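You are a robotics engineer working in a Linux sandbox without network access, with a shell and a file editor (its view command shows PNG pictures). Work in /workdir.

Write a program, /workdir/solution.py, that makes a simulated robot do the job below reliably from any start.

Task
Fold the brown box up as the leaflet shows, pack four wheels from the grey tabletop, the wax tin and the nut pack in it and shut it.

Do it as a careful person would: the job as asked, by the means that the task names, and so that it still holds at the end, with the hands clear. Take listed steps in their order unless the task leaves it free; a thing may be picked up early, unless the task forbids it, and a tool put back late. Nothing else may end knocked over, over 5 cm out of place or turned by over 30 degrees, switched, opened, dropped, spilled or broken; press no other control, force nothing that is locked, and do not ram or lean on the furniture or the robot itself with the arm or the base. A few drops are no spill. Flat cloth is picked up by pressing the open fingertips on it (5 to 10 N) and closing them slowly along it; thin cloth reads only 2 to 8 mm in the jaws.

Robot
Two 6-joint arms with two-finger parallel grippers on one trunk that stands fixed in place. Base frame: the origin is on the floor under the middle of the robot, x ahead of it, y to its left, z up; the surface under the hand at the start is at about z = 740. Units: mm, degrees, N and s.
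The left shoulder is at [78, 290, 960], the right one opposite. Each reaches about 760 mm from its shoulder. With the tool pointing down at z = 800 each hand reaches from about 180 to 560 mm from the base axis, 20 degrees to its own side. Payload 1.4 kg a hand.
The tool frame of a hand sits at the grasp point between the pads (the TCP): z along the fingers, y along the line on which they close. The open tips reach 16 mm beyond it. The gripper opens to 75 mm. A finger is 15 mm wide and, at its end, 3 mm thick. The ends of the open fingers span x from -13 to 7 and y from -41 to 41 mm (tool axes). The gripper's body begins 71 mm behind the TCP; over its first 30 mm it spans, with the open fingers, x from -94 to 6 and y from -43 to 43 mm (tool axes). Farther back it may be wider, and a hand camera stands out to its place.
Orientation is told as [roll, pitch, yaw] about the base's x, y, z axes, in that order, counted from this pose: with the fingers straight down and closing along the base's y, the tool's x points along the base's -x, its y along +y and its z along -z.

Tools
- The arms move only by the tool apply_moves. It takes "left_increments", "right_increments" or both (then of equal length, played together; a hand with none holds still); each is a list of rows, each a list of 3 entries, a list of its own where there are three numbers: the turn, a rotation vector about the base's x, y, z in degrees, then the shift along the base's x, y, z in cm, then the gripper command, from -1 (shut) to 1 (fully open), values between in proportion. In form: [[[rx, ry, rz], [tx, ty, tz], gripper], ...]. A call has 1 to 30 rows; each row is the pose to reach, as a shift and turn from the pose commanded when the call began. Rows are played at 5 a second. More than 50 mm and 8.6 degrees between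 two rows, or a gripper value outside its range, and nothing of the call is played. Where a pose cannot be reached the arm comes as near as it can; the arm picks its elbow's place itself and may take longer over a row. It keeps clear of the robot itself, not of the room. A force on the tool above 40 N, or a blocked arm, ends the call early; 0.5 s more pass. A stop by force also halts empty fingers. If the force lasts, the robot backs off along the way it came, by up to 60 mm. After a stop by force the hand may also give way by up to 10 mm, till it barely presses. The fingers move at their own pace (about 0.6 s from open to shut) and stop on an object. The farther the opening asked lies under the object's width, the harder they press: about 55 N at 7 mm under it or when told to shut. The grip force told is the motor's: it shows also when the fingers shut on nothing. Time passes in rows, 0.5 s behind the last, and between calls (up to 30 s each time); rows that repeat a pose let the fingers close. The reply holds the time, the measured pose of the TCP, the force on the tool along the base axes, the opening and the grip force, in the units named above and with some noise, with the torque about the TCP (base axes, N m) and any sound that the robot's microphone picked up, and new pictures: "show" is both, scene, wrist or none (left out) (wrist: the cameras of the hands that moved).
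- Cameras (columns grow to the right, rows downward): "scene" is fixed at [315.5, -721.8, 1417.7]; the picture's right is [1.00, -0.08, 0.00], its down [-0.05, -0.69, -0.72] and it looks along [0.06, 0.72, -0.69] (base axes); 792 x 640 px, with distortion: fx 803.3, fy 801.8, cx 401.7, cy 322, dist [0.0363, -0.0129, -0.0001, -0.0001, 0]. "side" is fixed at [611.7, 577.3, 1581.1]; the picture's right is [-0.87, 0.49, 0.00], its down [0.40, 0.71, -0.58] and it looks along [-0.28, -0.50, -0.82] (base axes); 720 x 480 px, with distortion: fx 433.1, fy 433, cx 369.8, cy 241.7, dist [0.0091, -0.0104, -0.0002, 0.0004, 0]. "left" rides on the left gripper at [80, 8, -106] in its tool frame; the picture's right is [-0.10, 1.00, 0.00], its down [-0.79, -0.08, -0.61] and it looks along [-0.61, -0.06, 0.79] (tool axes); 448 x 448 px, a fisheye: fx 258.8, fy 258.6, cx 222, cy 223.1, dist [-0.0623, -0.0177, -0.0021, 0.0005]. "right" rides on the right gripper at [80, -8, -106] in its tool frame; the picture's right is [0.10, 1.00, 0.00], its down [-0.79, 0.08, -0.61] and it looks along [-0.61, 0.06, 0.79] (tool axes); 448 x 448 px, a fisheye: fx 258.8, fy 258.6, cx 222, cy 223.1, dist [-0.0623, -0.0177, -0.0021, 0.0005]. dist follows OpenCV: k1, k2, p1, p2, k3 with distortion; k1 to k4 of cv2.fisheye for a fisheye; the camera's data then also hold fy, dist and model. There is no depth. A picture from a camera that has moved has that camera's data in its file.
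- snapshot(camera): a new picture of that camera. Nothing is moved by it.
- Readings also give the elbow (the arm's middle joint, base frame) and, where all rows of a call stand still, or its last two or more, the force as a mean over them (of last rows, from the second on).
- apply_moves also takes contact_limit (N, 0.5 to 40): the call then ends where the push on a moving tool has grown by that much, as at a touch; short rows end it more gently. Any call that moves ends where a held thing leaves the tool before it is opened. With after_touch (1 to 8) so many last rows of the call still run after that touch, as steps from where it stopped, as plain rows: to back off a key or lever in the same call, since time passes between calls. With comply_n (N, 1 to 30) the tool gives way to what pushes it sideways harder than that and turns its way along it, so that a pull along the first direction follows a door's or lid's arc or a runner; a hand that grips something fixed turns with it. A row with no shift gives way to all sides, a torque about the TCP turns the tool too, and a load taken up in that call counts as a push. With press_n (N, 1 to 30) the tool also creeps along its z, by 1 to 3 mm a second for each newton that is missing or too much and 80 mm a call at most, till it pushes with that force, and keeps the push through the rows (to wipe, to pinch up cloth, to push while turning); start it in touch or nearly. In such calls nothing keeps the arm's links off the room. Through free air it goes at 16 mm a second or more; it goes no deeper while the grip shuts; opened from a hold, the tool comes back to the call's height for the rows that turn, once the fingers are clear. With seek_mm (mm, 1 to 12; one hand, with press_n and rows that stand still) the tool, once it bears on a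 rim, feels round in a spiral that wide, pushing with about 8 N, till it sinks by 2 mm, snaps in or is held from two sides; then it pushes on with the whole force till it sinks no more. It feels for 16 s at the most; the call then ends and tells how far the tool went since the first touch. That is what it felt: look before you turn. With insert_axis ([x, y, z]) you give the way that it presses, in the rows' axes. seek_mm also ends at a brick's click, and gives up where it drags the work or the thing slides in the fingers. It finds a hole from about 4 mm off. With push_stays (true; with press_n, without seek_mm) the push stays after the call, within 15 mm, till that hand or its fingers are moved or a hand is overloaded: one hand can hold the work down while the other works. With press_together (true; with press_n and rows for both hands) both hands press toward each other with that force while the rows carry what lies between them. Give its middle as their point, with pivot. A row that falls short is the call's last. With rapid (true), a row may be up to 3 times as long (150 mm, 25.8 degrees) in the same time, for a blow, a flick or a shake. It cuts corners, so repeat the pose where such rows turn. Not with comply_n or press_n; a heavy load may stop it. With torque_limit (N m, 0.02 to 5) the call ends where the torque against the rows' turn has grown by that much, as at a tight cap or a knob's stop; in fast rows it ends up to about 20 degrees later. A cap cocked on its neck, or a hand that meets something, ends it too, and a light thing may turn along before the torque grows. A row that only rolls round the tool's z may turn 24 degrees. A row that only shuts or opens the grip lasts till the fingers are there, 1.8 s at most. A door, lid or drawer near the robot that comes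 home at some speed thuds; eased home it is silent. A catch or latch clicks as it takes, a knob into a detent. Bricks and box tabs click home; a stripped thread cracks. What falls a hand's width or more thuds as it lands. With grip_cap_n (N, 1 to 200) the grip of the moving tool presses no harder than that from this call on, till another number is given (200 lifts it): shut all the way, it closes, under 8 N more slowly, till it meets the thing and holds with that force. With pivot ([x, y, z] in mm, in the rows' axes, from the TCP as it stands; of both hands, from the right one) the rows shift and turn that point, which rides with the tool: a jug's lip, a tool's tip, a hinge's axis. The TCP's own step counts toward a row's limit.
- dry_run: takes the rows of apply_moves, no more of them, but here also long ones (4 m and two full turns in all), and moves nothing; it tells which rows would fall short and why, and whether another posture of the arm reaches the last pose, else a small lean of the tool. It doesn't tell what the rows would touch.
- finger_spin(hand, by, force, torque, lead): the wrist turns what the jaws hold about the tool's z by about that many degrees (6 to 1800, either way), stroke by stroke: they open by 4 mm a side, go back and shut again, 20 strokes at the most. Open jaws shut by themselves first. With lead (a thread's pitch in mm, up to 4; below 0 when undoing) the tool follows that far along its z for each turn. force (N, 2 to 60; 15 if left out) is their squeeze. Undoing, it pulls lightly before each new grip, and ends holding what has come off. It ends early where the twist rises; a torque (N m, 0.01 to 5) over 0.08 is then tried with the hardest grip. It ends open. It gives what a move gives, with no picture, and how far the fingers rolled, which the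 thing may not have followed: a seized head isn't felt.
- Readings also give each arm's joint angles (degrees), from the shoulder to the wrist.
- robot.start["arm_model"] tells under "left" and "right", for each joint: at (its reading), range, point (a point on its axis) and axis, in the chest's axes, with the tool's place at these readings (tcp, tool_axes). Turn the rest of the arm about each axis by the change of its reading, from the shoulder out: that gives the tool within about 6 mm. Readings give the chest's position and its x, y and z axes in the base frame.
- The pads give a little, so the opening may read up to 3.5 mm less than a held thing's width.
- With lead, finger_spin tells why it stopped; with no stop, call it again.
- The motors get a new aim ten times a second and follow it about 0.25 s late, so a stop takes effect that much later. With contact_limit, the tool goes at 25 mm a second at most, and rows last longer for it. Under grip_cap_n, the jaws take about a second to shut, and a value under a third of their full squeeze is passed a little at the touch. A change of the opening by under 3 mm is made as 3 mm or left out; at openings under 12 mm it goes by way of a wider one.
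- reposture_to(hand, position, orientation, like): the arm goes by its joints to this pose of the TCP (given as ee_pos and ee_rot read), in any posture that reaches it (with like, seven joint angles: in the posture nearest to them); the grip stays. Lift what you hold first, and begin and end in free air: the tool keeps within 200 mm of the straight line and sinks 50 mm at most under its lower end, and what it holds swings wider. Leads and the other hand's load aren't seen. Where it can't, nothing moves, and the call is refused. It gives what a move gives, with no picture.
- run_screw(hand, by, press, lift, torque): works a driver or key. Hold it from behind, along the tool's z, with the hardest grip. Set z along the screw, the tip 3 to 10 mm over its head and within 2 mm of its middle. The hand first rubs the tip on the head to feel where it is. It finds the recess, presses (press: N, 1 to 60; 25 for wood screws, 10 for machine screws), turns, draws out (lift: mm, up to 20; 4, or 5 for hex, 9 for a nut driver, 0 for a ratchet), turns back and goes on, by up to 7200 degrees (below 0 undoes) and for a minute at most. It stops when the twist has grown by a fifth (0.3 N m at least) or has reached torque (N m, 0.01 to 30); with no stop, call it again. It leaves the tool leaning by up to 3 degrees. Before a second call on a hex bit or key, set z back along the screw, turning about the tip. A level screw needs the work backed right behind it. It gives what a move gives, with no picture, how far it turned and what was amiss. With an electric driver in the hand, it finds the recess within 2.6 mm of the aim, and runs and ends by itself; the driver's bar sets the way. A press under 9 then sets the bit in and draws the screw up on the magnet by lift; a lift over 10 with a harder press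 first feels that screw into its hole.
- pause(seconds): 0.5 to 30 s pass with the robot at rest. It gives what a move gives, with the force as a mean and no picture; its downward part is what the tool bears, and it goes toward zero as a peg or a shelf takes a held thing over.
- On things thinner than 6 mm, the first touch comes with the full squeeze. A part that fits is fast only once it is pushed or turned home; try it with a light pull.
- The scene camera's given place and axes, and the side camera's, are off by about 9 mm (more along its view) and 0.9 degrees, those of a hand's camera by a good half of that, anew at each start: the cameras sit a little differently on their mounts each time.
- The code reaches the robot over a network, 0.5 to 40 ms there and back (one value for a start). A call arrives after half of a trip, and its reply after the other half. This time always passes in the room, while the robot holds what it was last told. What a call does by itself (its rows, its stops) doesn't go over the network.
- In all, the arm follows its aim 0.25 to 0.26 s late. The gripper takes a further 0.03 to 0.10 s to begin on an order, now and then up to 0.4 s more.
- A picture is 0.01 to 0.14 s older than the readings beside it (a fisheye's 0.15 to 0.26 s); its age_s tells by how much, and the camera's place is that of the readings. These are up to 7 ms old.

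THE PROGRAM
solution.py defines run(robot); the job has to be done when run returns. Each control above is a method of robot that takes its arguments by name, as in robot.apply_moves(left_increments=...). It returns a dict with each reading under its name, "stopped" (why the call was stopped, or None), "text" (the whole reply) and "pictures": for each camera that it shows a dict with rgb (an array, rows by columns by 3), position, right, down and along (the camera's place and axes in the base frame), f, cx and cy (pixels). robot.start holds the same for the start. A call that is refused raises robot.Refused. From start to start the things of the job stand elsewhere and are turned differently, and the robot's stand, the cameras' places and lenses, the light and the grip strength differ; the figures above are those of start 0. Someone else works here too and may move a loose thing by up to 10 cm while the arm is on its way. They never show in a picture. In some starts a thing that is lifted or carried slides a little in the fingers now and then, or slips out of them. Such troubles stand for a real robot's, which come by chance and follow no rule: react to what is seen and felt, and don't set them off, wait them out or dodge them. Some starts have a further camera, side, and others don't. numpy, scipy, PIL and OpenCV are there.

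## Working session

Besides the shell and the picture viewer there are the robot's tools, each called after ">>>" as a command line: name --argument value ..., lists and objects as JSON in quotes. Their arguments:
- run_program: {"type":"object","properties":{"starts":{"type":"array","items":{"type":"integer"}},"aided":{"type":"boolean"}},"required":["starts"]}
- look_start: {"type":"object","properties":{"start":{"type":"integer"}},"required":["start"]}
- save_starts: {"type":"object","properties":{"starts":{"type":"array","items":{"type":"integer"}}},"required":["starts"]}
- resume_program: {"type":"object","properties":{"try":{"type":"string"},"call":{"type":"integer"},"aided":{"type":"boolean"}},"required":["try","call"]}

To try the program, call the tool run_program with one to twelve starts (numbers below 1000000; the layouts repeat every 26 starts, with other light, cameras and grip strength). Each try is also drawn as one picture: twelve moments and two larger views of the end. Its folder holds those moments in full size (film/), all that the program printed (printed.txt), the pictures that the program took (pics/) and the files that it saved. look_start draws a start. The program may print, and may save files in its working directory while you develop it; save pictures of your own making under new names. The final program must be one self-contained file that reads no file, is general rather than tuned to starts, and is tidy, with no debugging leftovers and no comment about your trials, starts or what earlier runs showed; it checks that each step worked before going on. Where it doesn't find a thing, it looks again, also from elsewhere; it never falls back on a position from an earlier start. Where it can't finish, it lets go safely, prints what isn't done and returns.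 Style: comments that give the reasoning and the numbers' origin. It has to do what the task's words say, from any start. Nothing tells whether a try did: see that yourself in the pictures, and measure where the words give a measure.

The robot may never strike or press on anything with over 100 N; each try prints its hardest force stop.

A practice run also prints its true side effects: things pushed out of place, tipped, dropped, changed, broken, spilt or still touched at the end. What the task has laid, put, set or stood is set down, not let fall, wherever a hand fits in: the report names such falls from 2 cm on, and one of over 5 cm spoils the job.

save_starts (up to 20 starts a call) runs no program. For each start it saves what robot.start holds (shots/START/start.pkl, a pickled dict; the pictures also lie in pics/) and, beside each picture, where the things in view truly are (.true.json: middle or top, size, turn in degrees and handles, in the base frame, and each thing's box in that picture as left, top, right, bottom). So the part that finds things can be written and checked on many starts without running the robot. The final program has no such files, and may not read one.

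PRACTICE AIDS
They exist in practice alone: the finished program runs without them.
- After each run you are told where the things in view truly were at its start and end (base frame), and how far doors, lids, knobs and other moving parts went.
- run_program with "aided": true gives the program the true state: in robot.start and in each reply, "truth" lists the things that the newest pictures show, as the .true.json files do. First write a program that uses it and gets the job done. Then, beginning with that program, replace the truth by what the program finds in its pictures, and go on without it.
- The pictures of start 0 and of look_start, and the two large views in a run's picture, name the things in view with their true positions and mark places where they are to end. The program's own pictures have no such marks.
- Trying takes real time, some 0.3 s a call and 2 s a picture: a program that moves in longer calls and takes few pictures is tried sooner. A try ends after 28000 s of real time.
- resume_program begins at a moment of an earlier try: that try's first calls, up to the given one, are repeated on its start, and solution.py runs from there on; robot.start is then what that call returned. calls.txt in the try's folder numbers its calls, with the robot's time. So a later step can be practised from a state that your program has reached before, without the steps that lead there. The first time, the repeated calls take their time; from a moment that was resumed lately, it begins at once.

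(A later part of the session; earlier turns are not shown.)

View /workdir/dev/v.png

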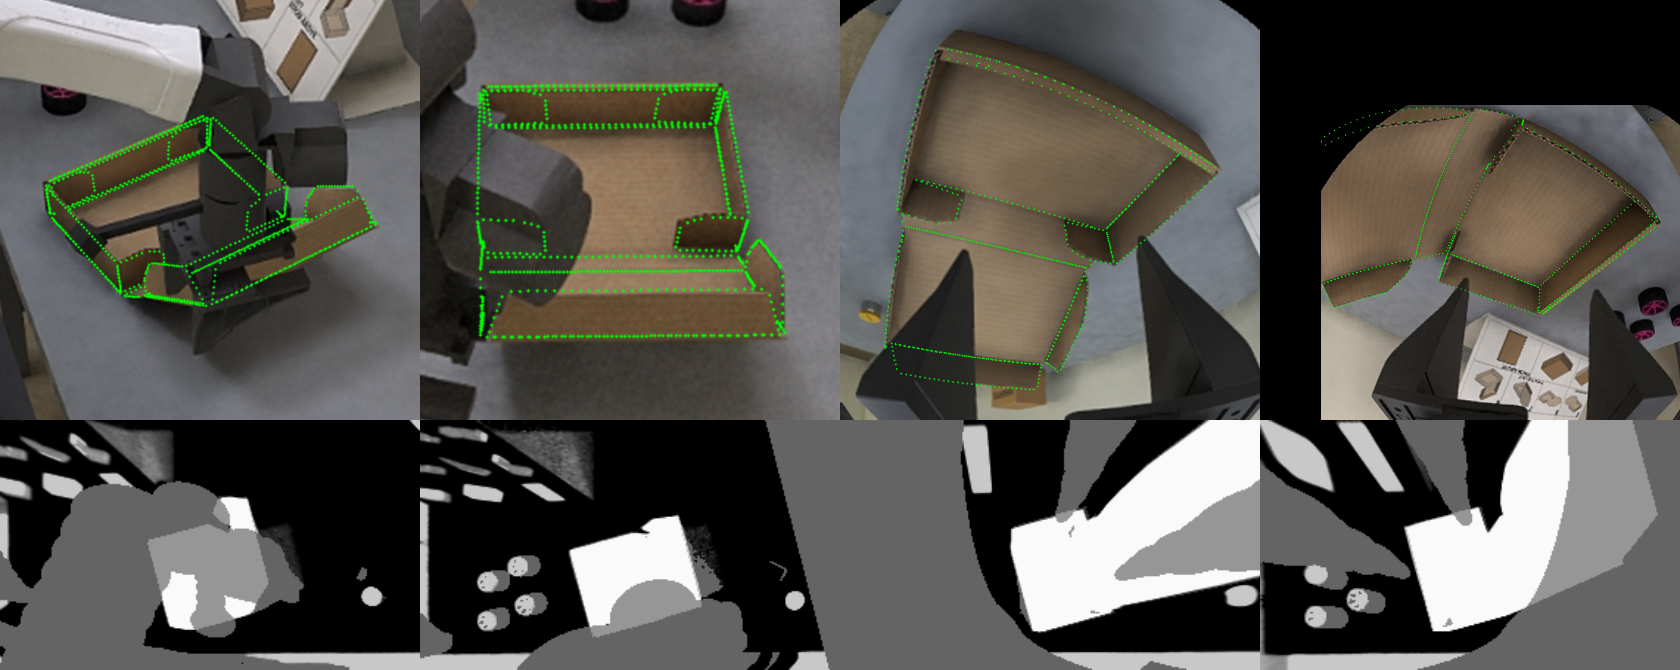

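```bash
cd /workdir && cat src/a_geom.py src/b_see.py
```

```text
import copy
from typing import NamedTuple

import cv2
import numpy as np
from scipy.ndimage import map_coordinates
from scipy.spatial.distance import cdist
from scipy.spatial.transform import Rotation

A = np.array
X, Y, Z = np.eye(3)
TABLE = 740.0                               # height of the tabletop, from the robot's description
SIGN = {"left": 1, "right": -1}             # the side of the base's y on which each arm stands
OTHER = {"left": "right", "right": "left"}
DOWN = np.diag([-1.0, 1.0, -1.0])           # tool axes at roll = pitch = yaw = 0


class Unfinished(Exception):
    """A step could not be done; the text says which."""


# ---------------------------------------------------------------- geometry (mm, degrees)

def turn(vector):
    return cv2.Rodrigues(np.radians(A(vector, float)))[0]


def turn_vector(matrix):
    return np.degrees(cv2.Rodrigues(np.ascontiguousarray(matrix))[0].ravel())


def unit(vectors):
    vectors = A(vectors, float)
    return vectors / (np.linalg.norm(vectors, axis=-1, keepdims=True) + 1e-12)


def sin(angle):
    return np.sin(np.radians(angle))


def cos(angle):
    return np.cos(np.radians(angle))


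def rows_dot(a, b):
    return (a * b).sum(-1)


# ---------------------------------------------------------------- the arm
# Link sizes and ranges are those of robot.start["arm_model"], without its joint that never moves.

JOINT_RANGE = A([[-148, 173], [-88, 118], [2, 175], [-88, 88], [2, 178], [-118, 118]], float)
JOINT_STIFFNESS = A([80, 80, 80, 10, 10, 10], float)        # N m / rad, measured by leaning on the table
JOINT_LAG = A([0.17, 0.70, 0.42, 0.28, 0.35, 0.33])         # degrees by which friction stops a joint short
WRIST_TO_TCP = A([44.0, 0.0, 166.3])


def forward(hand, q):
    """TCP, tool axes, and a point and the axis of each joint."""
    s = SIGN[hand]
    points = A([[60, 0, 960], [80, 0, 960], [80, 0, 1224], [325, 0, 1284], [325, 0, 1210], [325, 0, 1210]]) + 300 * s * Y
    axes = A([-s * Z, Y, Y, Y, s * X, s * Z])
    tcp = points[5] + DOWN @ WRIST_TO_TCP
    rot, shift = np.eye(3), np.zeros(3)
    for i, angle in enumerate(q - A([0, 0, 90, 90, 90, 0])):
        points[i], axes[i] = rot @ points[i] + shift, rot @ axes[i]
        step = turn(axes[i] * angle)
        rot, shift = step @ rot, step @ (shift - points[i]) + points[i]
    return rot @ tcp + shift, rot @ DOWN, points, axes


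def inverse(hand, tcp, rot):
    """Joint angles (elbow up) for a tool pose, or None beyond the arm's length."""
    s = SIGN[hand]
    wrist = tcp - rot @ WRIST_TO_TCP - [60, 300 * s, 960]
    heading = np.arctan2(wrist[1], wrist[0])
    outward = A([np.cos(heading), np.sin(heading), 0])
    across = np.cross(Z, outward)
    along = rot[:, 2]
    pitch = np.arctan2(-along[2], along @ outward)
    link = np.cos(pitch) * outward - np.sin(pitch) * Z
    r, h = (wrist - 74 * link) @ outward - 20, (wrist - 74 * link)[2]
    upper, fore, span = 264.0, np.hypot(245, 60), np.hypot(r, h)
    if not 30 < span < upper + fore:
        return None
    rise = np.arctan2(h, r) + np.arccos((upper ** 2 + span ** 2 - fore ** 2) / (2 * upper * span))
    slope = np.arctan2(h - upper * np.sin(rise), r - upper * np.cos(rise)) - np.arctan2(60, 245)
    unrolled = np.cross(across, link)
    roll = np.arctan2(np.cross(unrolled, rot[:, 0]) @ along, unrolled @ rot[:, 0])
    sideways = np.arcsin(np.clip(along @ across, -1, 1))
    return np.degrees([-s * heading, np.pi / 2 - rise, rise - slope, pitch + slope, np.pi / 2 + s * sideways, -s * roll])


def joint_margin(q):
    return -99.0 if q is None else min((q - JOINT_RANGE[:, 0]).min(), (JOINT_RANGE[:, 1] - q).min())


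def read_pose(reply, hand):
    roll, pitch, yaw = reply[hand + "_ee_rot"]
    return A(reply[hand + "_ee_pos"], float), turn(yaw * Z) @ turn(pitch * Y) @ turn(roll * X) @ DOWN


def read_joints(reply, hand):
    return np.delete(A(reply[hand + "_joint angles"], float), 2)


# ---------------------------------------------------------------- the blank
# Box frame: origin under the middle of the floor panel, x toward the lid, y to the left, z up.
# The outlines were measured on pictures of the flat blank. Creases lie at half the card's thickness.

CARD = 3.0
HALF_X, HALF_Y, WALL = 81.5, 111.5, 50.0    # floor creases, and the height of a wall above its crease


class Panel:
    def __init__(self, parent, pivot, axis, outline):
        self.parent, self.pivot, self.axis = parent, A([*pivot, CARD / 2]), A(axis, float)
        corners = A(outline, float)
        if cv2.contourArea(corners.astype(np.float32), oriented=True) < 0:
            corners = corners[::-1]
        edges = unit(np.roll(corners, -1, 0) - corners)
        self.corners = corners
        self.normals = np.stack([edges[:, 1], -edges[:, 0]], 1)
        self.limits = rows_dot(self.normals, corners)


def make_panels():
    def mirrored(half):
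        return half + [(x, -y) for x, y in half[::-1]]

    panels = {
        "floor": Panel(None, (0, 0), Z, mirrored([(-81.5, 111.5), (81.5, 111.5)])),
        "front wall": Panel("floor", (-81.5, 0), Y, mirrored([(-131.5, 111.5), (-81.5, 111.5)])),
        "wall top": Panel("front wall", (-131.5, 0), Y, mirrored([(-138, 108.7), (-131.5, 109)])),
        "inner wall": Panel("wall top", (-138, 0), Y, mirrored([(-185.8, 105), (-138, 108.7)])),
        "back wall": Panel("floor", (81.5, 0), -Y, mirrored([(81.5, 111.5), (131.3, 111.5)])),
        "lid": Panel("back wall", (131.3, 0), -Y, mirrored([(131.3, 108.3), (285, 108.3)])),
        "lid flap": Panel("lid", (285, 0), -Y, mirrored([(285, 103.2), (325.3, 91)])),
    }
    for side, s in SIGN.items():
        wall = side + " side"
        for name, parent, pivot, axis, outline in (
            (wall, "floor", (0, 111.5), s * X, [(-78.5, 111.5), (-78.5, 161), (78.5, 161), (78.5, 111.5)]),
            (side + " front ear", wall, (-78.5, 0), Y, [(-78.5, 114.3), (-139, 114.3), (-139, 149), (-119, 159), (-78.5, 159)]),
            (side + " back ear", wall, (78.5, 0), -Y, [(78.5, 114.3), (134.2, 114.3), (134.2, 149), (114.2, 159), (78.5, 159)]),
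            (side + " lid wing", "lid", (0, 107), s * X,
             [(137.5, 108.3), (144, 122.5), (153, 132), (181, 148.3), (262, 148.3), (277.5, 108.3)]),
        ):
            panels[name] = Panel(parent, A(pivot) * [1, s], axis, A(outline) * [1, s])
    return panels


PANELS = make_panels()
NAMES = list(PANELS)
CREASES = NAMES[1:]                         # each panel but the floor hangs on one crease, named after it


def panel_frames(angles, rot=np.eye(3), origin=np.zeros(3)):
    """For each panel the rotation and shift that take its place in the flat blank to its folded place."""
    frames = {"floor": (rot, origin)}
    for name in CREASES:
        panel = PANELS[name]
        rot, shift = frames[panel.parent]
        fold = turn(panel.axis * angles.get(name, 0.0))
        frames[name] = (rot @ fold, rot @ (panel.pivot - fold @ panel.pivot) + shift)
    return frames


def moved_by():
    """[panel, crease]: whether folding that crease moves that panel."""
    table = np.zeros((len(NAMES), len(CREASES)), bool)
    for i, name in enumerate(NAMES):
        while name != "floor":
            table[i, CREASES.index(name)] = True
            name = PANELS[name].parent
    return table


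def outline_samples(spacing=6):
    """Rows of panel number, x, y and outward normal along all outlines, clear of the corners."""
    samples = []
    for i, panel in enumerate(PANELS.values()):
        for a, b, normal in zip(panel.corners, np.roll(panel.corners, -1, 0), panel.normals):
            length = np.linalg.norm(b - a) - 4
            count = int(round(length / spacing))
            samples += [[i, *(a + unit(b - a) * (2 + length * (k + 0.5) / count)), *normal] for k in range(count)]
    return A(samples)


MOVED_BY = moved_by()
OUTLINE = outline_samples()


def rim_points(frames):
    """Points along the edges of all panels."""
    return np.vstack([np.insert(OUTLINE[OUTLINE[:, 0] == i, 1:3], 2, CARD / 2, axis=1) @ frames[name][0].T + frames[name][1]
                      for i, name in enumerate(NAMES)])


def first_hit(frames, eye, points):
    """The panel that the ray from the eye through each point meets first (-1: none), and where (1: at the point)."""
    nearest, which = np.full(len(points), np.inf), np.full(len(points), -1)
    for i, (name, panel) in enumerate(PANELS.items()):
        rot, shift = frames[name]
        start, rays = (eye - shift) @ rot, (points - eye) @ rot
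        for face in (0, CARD):
            reach = (face - start[2]) / np.where(np.abs(rays[:, 2]) < 1e-9, 1e-9, rays[:, 2])
            spot = start[:2] + rays[:, :2] * reach[:, None]
            hit = (reach > 0) & (reach < nearest) & (spot @ panel.normals.T <= panel.limits + 0.3).all(1)
            nearest[hit], which[hit] = reach[hit], i
    return which, nearest


# ---------------------------------------------------------------- pictures

FINGERTIP = A([6.7, 1.4, 15.7])     # a finger's corner on the camera's side, in tool axes; y from its pad
CARD_WARMTH = 0.46                  # log(red / blue) of the card, more than the grey table's in every light


def project(picture, points):
    """Pixels of points given in the camera's axes."""
    k, (x, y, z) = picture["dist"], np.moveaxis(points, -1, 0)
    if picture["model"] == "fisheye":
        r = np.hypot(x, y) + 1e-9
        angle = np.arctan2(r, z)
        t = np.minimum(angle ** 2, 2.0)
        scale = angle * (1 + t * (k[0] + t * (k[1] + t * (k[2] + t * k[3])))) / r
    else:
        z = np.maximum(z, 1)
        t = np.minimum((x ** 2 + y ** 2) / z ** 2, 2.0)
        scale = (1 + t * (k[0] + t * (k[1] + t * k[4]))) / z
    return np.stack([picture["f"] * x * scale + picture["cx"], picture["fy"] * y * scale + picture["cy"]], -1)


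def given_pose(picture):
    u, _, v = np.linalg.svd(A([picture["right"], picture["down"], picture["along"]], float).T)
    return A(picture["position"], float), u @ v


def sample(image, pixels):
    return map_coordinates(image, [pixels[..., 1], pixels[..., 0]], order=1, mode="nearest")


def hand_spheres(opening):
    """The hand as balls (x, y, z, radius in tool axes): fingers, body, camera boom, wrist."""
    balls = []
    for s in (1, -1):
        for z, back, thick in ((11, -9, 3.5), (2, -13, 4), (-8, -24, 5), (-20, -36, 7.5), (-34, -54, 10), (-52, -72, 13)):
            for x in np.linspace(7 - thick, back, 2 + int(-back / thick / 1.5)):
                balls.append([x, s * (opening / 2 + thick - 2), z, thick + 1])
    balls += [[x, y, -80, 20] for x in (-12, -44, -76) for y in (-32, 0, 32)]
    balls += [[-44, 0, z, 38] for z in (-110, -140, -170)]
    balls += [[x, 0, -118, 10] for x in (5, 25, 45, 65)] + [[88, 0, -114, 20]]
    return A(balls, float)


def arm_spheres(hand, q, opening):
    """The hand, the wrist motors and the two long links as balls in the base frame."""
    tcp, rot, points, axes = forward(hand, q)
    balls = hand_spheres(opening)
    balls[:, :3] = balls[:, :3] @ rot.T + tcp
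    links = [[*(points[5] + axes[4] * SIGN[hand] * reach), 38] for reach in (30, 60)]
    for a, b, radius in ((1, 2, 50), (2, 3, 50), (3, 5, 45)):
        links += [[*p, radius] for p in np.linspace(points[a], points[b], 3 if a == 3 else 8)]
    return np.vstack([balls, links])


def behind_balls(eye, points, balls, margin):
    """Which points the balls hide from the eye."""
    rays, offsets = unit(points - eye), balls[:, :3] - eye
    along = rays @ offsets.T
    near = rows_dot(offsets, offsets) - along ** 2 < (balls[:, 3] + margin) ** 2
    return (near & (along > 0) & (along < np.linalg.norm(points - eye, axis=1)[:, None])).any(1)


class View:
    """One picture, with the readings taken beside it and its colours balanced on the grey table."""

    def __init__(self, name, reply):
        self.name, self.picture = name, reply["pictures"][name]
        self.joints = {hand: read_joints(reply, hand) for hand in SIGN}
        self.opening = {hand: reply[hand + "_opening"] for hand in SIGN}
        self.eye, self.axes = given_pose(self.picture)
        self.rgb = cv2.GaussianBlur(self.picture["rgb"].astype(np.float32), (0, 0), 0.7)
        if name in SIGN:
            tcp, rot = read_pose(reply, name)
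            exact = inverse(name, tcp, rot)         # finer than the joint readings' tenth of a degree
            if exact is not None and np.abs(exact - self.joints[name]).max() < 1:
                self.joints[name] = exact
            self.mount = (self.eye - tcp) @ rot, rot.T @ self.axes

    def pixels(self, points):
        return project(self.picture, (points - self.eye) @ self.axes)

    def inside(self, points):
        """Which points fall well inside the picture (a fisheye's image circle ends at about 235 px)."""
        pixels, (height, width) = self.pixels(points), self.rgb.shape[:2]
        ok = (pixels > 4).all(-1) & (pixels < [width - 5, height - 5]).all(-1) & ((points - self.eye) @ self.axes[:, 2] > 5)
        if self.name in SIGN:
            ok &= np.linalg.norm(pixels - [self.picture["cx"], self.picture["cy"]], axis=-1) < 228
        return ok

    def colours(self, points):
        pixels = self.pixels(points)
        return np.stack([sample(self.rgb[..., i], pixels) for i in range(3)], -1)

    def table_colour(self):
        """The commonest nearly grey colour in front of the robot, or None if the table hardly shows."""
        grid = np.stack(np.meshgrid(np.arange(200, 640, 8), np.arange(-440, 300, 8), [TABLE]), -1).reshape(-1, 3)
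        colours = self.colours(grid[self.inside(grid)]) + 1
        warmth, green = np.log(colours[:, 0] / colours[:, 2]), np.log(colours[:, 1] / colours[:, 2])
        grey = (warmth > -0.25) & (warmth < 0.33) & (np.abs(green - warmth / 2) < 0.12) & (colours.mean(1) > 75)
        return np.median(colours[grey], 0) if grey.sum() > 150 else None

    def balance(self, table):
        self.rgb = self.rgb / table.astype(np.float32)      # the lit table is now (1, 1, 1)
        self.light = self.rgb.mean(2)
        self.warmth = np.log((self.rgb[..., 0] + 0.03) / (self.rgb[..., 2] + 0.03))
        self.brown = self.rgb[..., 0] - self.rgb[..., 2]


def table_grid(step):
    """Places on the table, as far as things may lie on it."""
    return np.stack(np.meshgrid(np.arange(150, 820, step), np.arange(-580, 560, step), [TABLE], indexing="ij"), -1)[:, :, 0]


MAP_STEP = 4.0
TABLE_MAP = table_grid(MAP_STEP)


def silhouette(angles, rot, origin, eye):
    """The part of the table's map that the box covers as seen from the eye."""
    image = np.zeros(TABLE_MAP.shape[:2], np.float32)
    for name, (axes, shift) in panel_frames(angles, rot, origin).items():
        rays = np.insert(PANELS[name].corners, 2, CARD / 2, axis=1) @ axes.T + shift - eye
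        ground = eye + rays * (eye[2] - TABLE) / np.maximum(-rays[:, 2:], 20)
        cv2.fillConvexPoly(image, np.round((ground - TABLE_MAP[0, 0])[:, 1::-1] / MAP_STEP * 16).astype(np.int32), 1.0, shift=4)
< truncated lines 339-411 >
            balls = arm_spheres(hand, view.joints[hand] + self.joint_error(hand), view.opening[hand])
            if hand == view.name:
                hidden |= behind_balls(view.eye, points, balls[np.linalg.norm(balls[:, :3] - view.eye, axis=1) > 75], 3)
            else:
                hidden |= behind_balls(view.eye, points, balls, 10)
        return hidden

    # ----- changing the state

    def assume(self, index, value, spread):
        """Forget what was known about one unknown."""
        self.x[index] = value
        self.cov[index, :] = self.cov[:, index] = 0
        self.cov[index, index] = spread ** 2

    def assume_crease(self, name, angle, spread):
        self.assume(AT["creases"].start + CREASES.index(name), angle, spread)

    def assume_box(self, x, y, yaw, distance, angle):
        for index, value, spread in zip(POSE, (x, y, yaw), (distance, distance, angle)):
            self.assume(index, value, spread)

    def box_may_have_moved(self, distance, angle):
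        self.cov[POSE, POSE] += A([distance, distance, angle]) ** 2

    def arm_has_moved(self, hand, joints):
        """The flex is forgotten over about 40 degrees of joint travel."""
        kept = np.exp(-np.linalg.norm(joints - self.last_joints.get(hand, joints)) / 40) * 0.97
        self.last_joints[hand] = joints
        part = AT[hand + " flex"]
        self.x[part] *= kept
        self.cov[part, :] *= kept
        self.cov[:, part] *= kept
        self.cov[part, part] += np.diag(FIRST_SPREAD[part] ** 2 * (1 - kept ** 2))

    def correct(self, slopes, misses, spread):
        """The plain Kalman step for measurements that miss their prediction by so much, unless that is over 5 sigma."""
        weight = np.linalg.inv(slopes @ self.cov @ slopes.T + spread ** 2 * np.eye(len(misses)))
        if misses @ weight @ misses < 25:
            gain = self.cov @ slopes.T @ weight
            self.x += gain @ misses
            self.cov -= gain @ slopes @ self.cov

    # ----- measuring

    def camera_slopes(self, view, points, directions, with_arm=True):
        """How far each point's pixel moves along its direction with each error of the camera and its arm.

        Also returns how far it moves with the point itself."""
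        pixels = view.pixels(points)
        pull = np.stack([rows_dot(view.pixels(points + 0.1 * axis) - pixels, directions) / 0.1 for axis in np.eye(3)], 1)
        slopes = np.zeros((len(points), len(self.x)))
        slopes[:, AT[view.name]] = -np.c_[pull @ view.axes, np.radians(np.cross(points - view.eye, pull) @ view.axes)]
        if view.name in SIGN and with_arm:
            _, _, pivots, axes = forward(view.name, view.joints[view.name] + self.joint_error(view.name))
            swing = -np.radians(rows_dot(np.cross(points[:, None] - pivots, pull[:, None]), axes))
            slopes[:, AT[view.name + " offset"]] = slopes[:, AT[view.name + " flex"]] = swing
        return slopes, pull

    def measure_fingertips(self, view):
        """Find the two dark fingertips against a bright ground: they fix the camera on its mount."""
        hand, step = view.name, 0.25
        tcp, rot, _, _ = forward(hand, view.joints[hand] + self.joint_error(hand))
        across, along = np.meshgrid(np.arange(-12, 12, step), np.arange(14, -18, -step))
        tips, found = [], []
        for s in (1, -1):
            tip = (FINGERTIP + Y * view.opening[hand] / 2) * [1, s, 1]
            patch = (tip + across[..., None] * Y + along[..., None] * Z) @ rot.T + tcp
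            light = sample(view.light, view.pixels(patch))
            ground, finger = np.median(light[:40]), np.percentile(light[-20:], 15)
            _, labels, boxes, _ = cv2.connectedComponentsWithStats((light < (ground + finger) / 2).astype(np.uint8))
            dark = labels == 1 + np.argmax(np.bincount(labels[-1], minlength=len(boxes) + 1)[1:])
            widths = dark.sum(1) * step
            top = np.argmax(widths >= 1.5)
            # A fingertip is about 5 mm wide 4 mm behind its end; anything else has dark ground behind it.
            if ground < 1.8 * finger or not 4 < top < len(widths) - 20 or not 2.5 < widths[top + 16] < 8:
                return False
            tips.append(rot @ tip + tcp)
            found.append(view.pixels(patch[top:top + 6][dark[top:top + 6]].mean(0) + 0.7 * rot[:, 2]))
        points = np.repeat(tips, 2, 0)
        slopes, _ = self.camera_slopes(view, points, np.tile(np.eye(2), (2, 1)), with_arm=False)
        self.correct(slopes, (A(found) - view.pixels(A(tips))).ravel(), 0.7)
        self.place_camera(view)
        return True

    def outline(self, view, frames):
        """Samples of the box's outline against the table: panel numbers, points, normals in the picture."""
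        panel = OUTLINE[:, 0].astype(int)
        rots, shifts = (A([frames[name][i] for name in NAMES])[panel] for i in (0, 1))
        upper = rows_dot(view.eye - shifts, rots[:, :, 2]) > CARD / 2       # the cut edge is dark: take the face's rim
        points = rows_dot(rots, np.c_[OUTLINE[:, 1:3], upper * CARD][:, None]) + shifts
        normals = rows_dot(rots[:, :, :2], OUTLINE[:, None, 3:5])
        tangents = np.cross(rots[:, :, 2], normals)
        outward = unit(np.cross(tangents, points - view.eye))
        facing = rows_dot(outward, normals)
        outward *= np.sign(facing)[:, None]
        keep = (np.abs(facing) > 0.15) & view.inside(points)
        keep &= first_hit(frames, view.eye, points - 1.5 * outward)[0] == panel
        keep &= first_hit(frames, view.eye, points + 4.5 * outward)[0] < 0
        keep[keep] = ~self.hidden(view, points[keep])
        panel, points, tangents, outward = panel[keep], points[keep], tangents[keep], outward[keep]
        pixels = view.pixels(points)
        along, away = unit(view.pixels(points + tangents) - pixels), view.pixels(points + outward) - pixels
        return panel, points, unit(away - along * rows_dot(away, along)[:, None])

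    def box_slopes(self, view, frames, panel, points, directions):
        slopes, pull = self.camera_slopes(view, points, directions)
        slopes[:, AT["box"]] = np.c_[pull, np.radians(np.cross(points - frames["floor"][1], pull))]
        pivots = A([frames[name][0] @ PANELS[name].pivot + frames[name][1] for name in CREASES])
        axes = A([frames[name][0] @ PANELS[name].axis for name in CREASES])
        swing = np.radians(rows_dot(np.cross(points[:, None] - pivots, pull[:, None]), axes))
        slopes[:, AT["creases"]] = swing * MOVED_BY[panel]
        return slopes

    @staticmethod
    def find_edges(view, pixels, normals, reach):
        """Along each normal, the place within reach where brown card gives way to grey table."""
        steps = np.arange(-reach.max() - 4, reach.max() + 4.1, 0.5)
        track = pixels[:, None] + normals[:, None] * steps[:, None]
        brown, warmth, light = (sample(image, track) for image in (view.brown, view.warmth, view.light))
        drop = brown[:, 6:-10] - brown[:, 10:-6]
        beyond_is_table = (warmth[:, 16:] < CARD_WARMTH / 2) & (light[:, 16:] > 0.45)
        plausible = beyond_is_table & (warmth[:, 2:-14] > CARD_WARMTH / 2) & (np.abs(steps[8:-8]) <= reach[:, None])
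        best = np.argmax(drop * plausible * (1 - 0.4 * np.abs(steps[8:-8]) / reach[:, None]), 1).clip(1, drop.shape[1] - 2)
        each = np.arange(len(pixels))
        before, peak, after = (drop[each, best + k] for k in (-1, 0, 1))
        between = np.clip((after - before) / (2 * np.maximum(2 * peak - before - after, 1e-6)), -1, 1)
        return steps[8:-8][best] + 0.5 * between, plausible[each, best] & (peak > 0.05)

    def fit(self, views):
        """Fit the outline to these views, coarse to fine. Returns the share of it that was found in each."""
        prior, prior_weight, cov = self.x.copy(), np.linalg.inv(self.cov), self.cov
        for blur in (12, 8, 5, 3, 2, 1.2, 1, 1):
            frames, weight, pull, shares = self.frames(), prior_weight.copy(), prior_weight @ (prior - self.x), []
            for view in views:
                self.place_camera(view)
                panel, points, normals = self.outline(view, frames)
                if len(points) < 8:
                    shares.append(0.0)
                    continue
                slopes = self.box_slopes(view, frames, panel, points, normals)
                spread = np.sqrt(rows_dot(slopes @ cov, slopes))
                misses, found = self.find_edges(view, view.pixels(points), normals, np.clip(3 * spread + blur, 2.5, 36))
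                # Neighbouring samples err alike, so each counts as if it were good to 1.5 px only.
                trust = found / (1.5 * blur) ** 2 / (1 + misses ** 2 / (blur ** 2 + spread ** 2))
                weight += slopes.T @ (slopes * trust[:, None])
                pull += slopes.T @ (misses * trust)
                shares.append(np.mean(found & (np.abs(misses) < 1.5)))
            cov = np.linalg.inv(weight)
            self.x = self.x + cov @ pull
        self.cov = (cov + cov.T) / 2
        for view in views:
            self.place_camera(view)
        return shares

    # ----- searching, for changes too large for the fit

    def card_map(self, view):
        """For each place on the map: 1 where the view shows card that way, -1 bare table, 0 something else."""
        points = TABLE_MAP.reshape(-1, 3)
        visible = view.inside(points)
        visible[visible] = ~self.hidden(view, points[visible])
        pixels = view.pixels(points)
        card, light = np.clip(sample(view.warmth, pixels) / CARD_WARMTH * 4 - 2, -1, 1), sample(view.light, pixels)
        visible &= light > np.where(card > 0, 0.25, 0.5)        # card in shade is dark, but so are the arms and tyres
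        return (card * visible).reshape(TABLE_MAP.shape[:2]).astype(np.float32)

    def seek(self, views, maps, distance, angle):
        """Slide and turn the box over the maps, and put it where it covers most card and least table."""
        middle, yaw, rim = self.box()[1], self.x[YAW], int(distance / MAP_STEP)
        turns = np.arange(-angle, angle + 1, 3)
        cover = A([sum(cv2.matchTemplate(np.pad(card, rim), silhouette(self.angles(), turn((yaw + more) * Z), middle, view.eye), cv2.TM_CCORR)
                       for view, card in zip(views, maps)) for more in turns])
        k, i, j = np.unravel_index(cover.argmax(), cover.shape)
        nearby = cover[np.abs(turns) <= 3, rim - 2:rim + 3, rim - 2:rim + 3]
        if cover.max() > nearby.max() + 30 * len(views):        # 30 map cells: one long edge off by 2 mm
            self.assume_box(middle[0] + (i - rim) * MAP_STEP, middle[1] + (j - rim) * MAP_STEP, yaw + turns[k], 22, 4)

    def scan(self, views, maps, name):
        """The angle of a crease that suits the maps best. The one believed stays unless another is clearly better."""
        angles, candidates = self.angles(), np.arange(0, 131, 5.0)
        cover = [sum((card * silhouette({**angles, name: angle}, *self.box(), view.eye)).sum() for view, card in zip(views, maps))
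                 for angle in candidates]
        return candidates[np.argmax(cover - 25 * len(views) ** 0.5 * np.minimum(np.abs(candidates - angles[name]) / 25, 1))]

    def track(self, views, creases=(), distance=130, angle=30):
        """Find the box, and the angles of these creases, in new views. Returns the best share of its outline found."""
        maps = [self.card_map(view) for view in views]
        self.seek(views, maps, distance, angle)
        trial = copy.deepcopy(self)
        trial.fit(views)
        for name in creases:
            found = trial.scan(views, maps, name)
            if abs(found - trial.angles()[name]) > 8:
                trial.assume_crease(name, found, 5)
                self.assume_crease(name, found, 5)
        return max(self.fit(views))


# ---------------------------------------------------------------- the things to be packed

class Kind(NamedTuple):
    hand: str           # the arm on whose side these things lie
    count: int
    size: tuple         # length, width, height
    mark: tuple         # length, width and depth of its coloured part, which is at the top
    least: tuple        # that colour: at least these logarithms of red / green, green / blue,
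    most: tuple         # and at most these


KINDS = {"wheel": Kind("left", 4, (57, 57, 27), (51, 51, 0), (0.5, -9), (9, -0.15)),
         "wax tin": Kind("right", 1, (45, 45, 26), (45, 45, 4), (-0.1, 0.65), (0.6, 9)),
         "nut pack": Kind("right", 1, (52, 36, 22), (52, 36, 22), (-9, 0.15), (-0.3, 9))}


class Thing(NamedTuple):
    name: str
    place: np.ndarray   # the middle of its underside
    yaw: float          # of its length
    doubt: float        # how far off the place may be

    def rim(self):
        """Points round its upper edge."""
        length, width, height = KINDS[self.name].size
        ring = A([[cos(a), sin(a), 0] for a in range(0, 360, 15)])
        if length != width:
            ring /= np.abs(ring).max(1, keepdims=True)
        return self.place + height * Z + ring * [length / 2, width / 2, 0] @ turn(self.yaw * Z).T


def find_things(view, name, base=TABLE):
    """The things of this kind that stand at that height. The coloured part is mapped onto the planes of its
    top and of its bottom; what both maps share is its ground plan, free of the sides that the camera sees."""
    kind, step = KINDS[name], 1.5
    red, green, blue = np.moveaxis(np.log(view.rgb + 0.04), -1, 0)
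    hue = np.stack([red - green, green - blue], -1)
    mask = np.minimum(hue - kind.least, kind.most - hue).min(-1) - (view.rgb.max(2) < 0.15)
    grid, plan = table_grid(step), True
    for depth in {0, kind.mark[2]}:
        points = grid + (base - TABLE + kind.size[2] - depth) * Z
        plan = plan & view.inside(points) & (sample(mask, view.pixels(points)) > 0)
    things = []
    for contour in cv2.findContours(plan.astype(np.uint8), cv2.RETR_EXTERNAL, cv2.CHAIN_APPROX_NONE)[0]:
        corners = cv2.boxPoints(cv2.minAreaRect(contour))[:, ::-1] * step + grid[0, 0, :2]
        length, width = sorted((corners[1] - corners[0], corners[2] - corners[1]), key=np.linalg.norm, reverse=True)
        misfit = np.abs(np.linalg.norm([length, width], axis=1) + step - kind.mark[:2]).max()
        if np.linalg.norm(width) > 10 and misfit < 35:
            place = A([*corners.mean(0), base])
            doubt = misfit / 2 + np.linalg.norm(place - view.eye) / 150
            things.append(Thing(name, place, np.degrees(np.arctan2(length[1], length[0])), doubt))
    return things


def merged(things):
    """Of several sightings of one thing the surest is kept."""
    kept = []
    for thing in sorted(things, key=lambda thing: thing.doubt):
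        same = [other for other in kept if other.name == thing.name]
        if len(same) < KINDS[thing.name].count and all(np.linalg.norm(other.place - thing.place) > 42 for other in same):
            kept.append(thing)
    return kept
```

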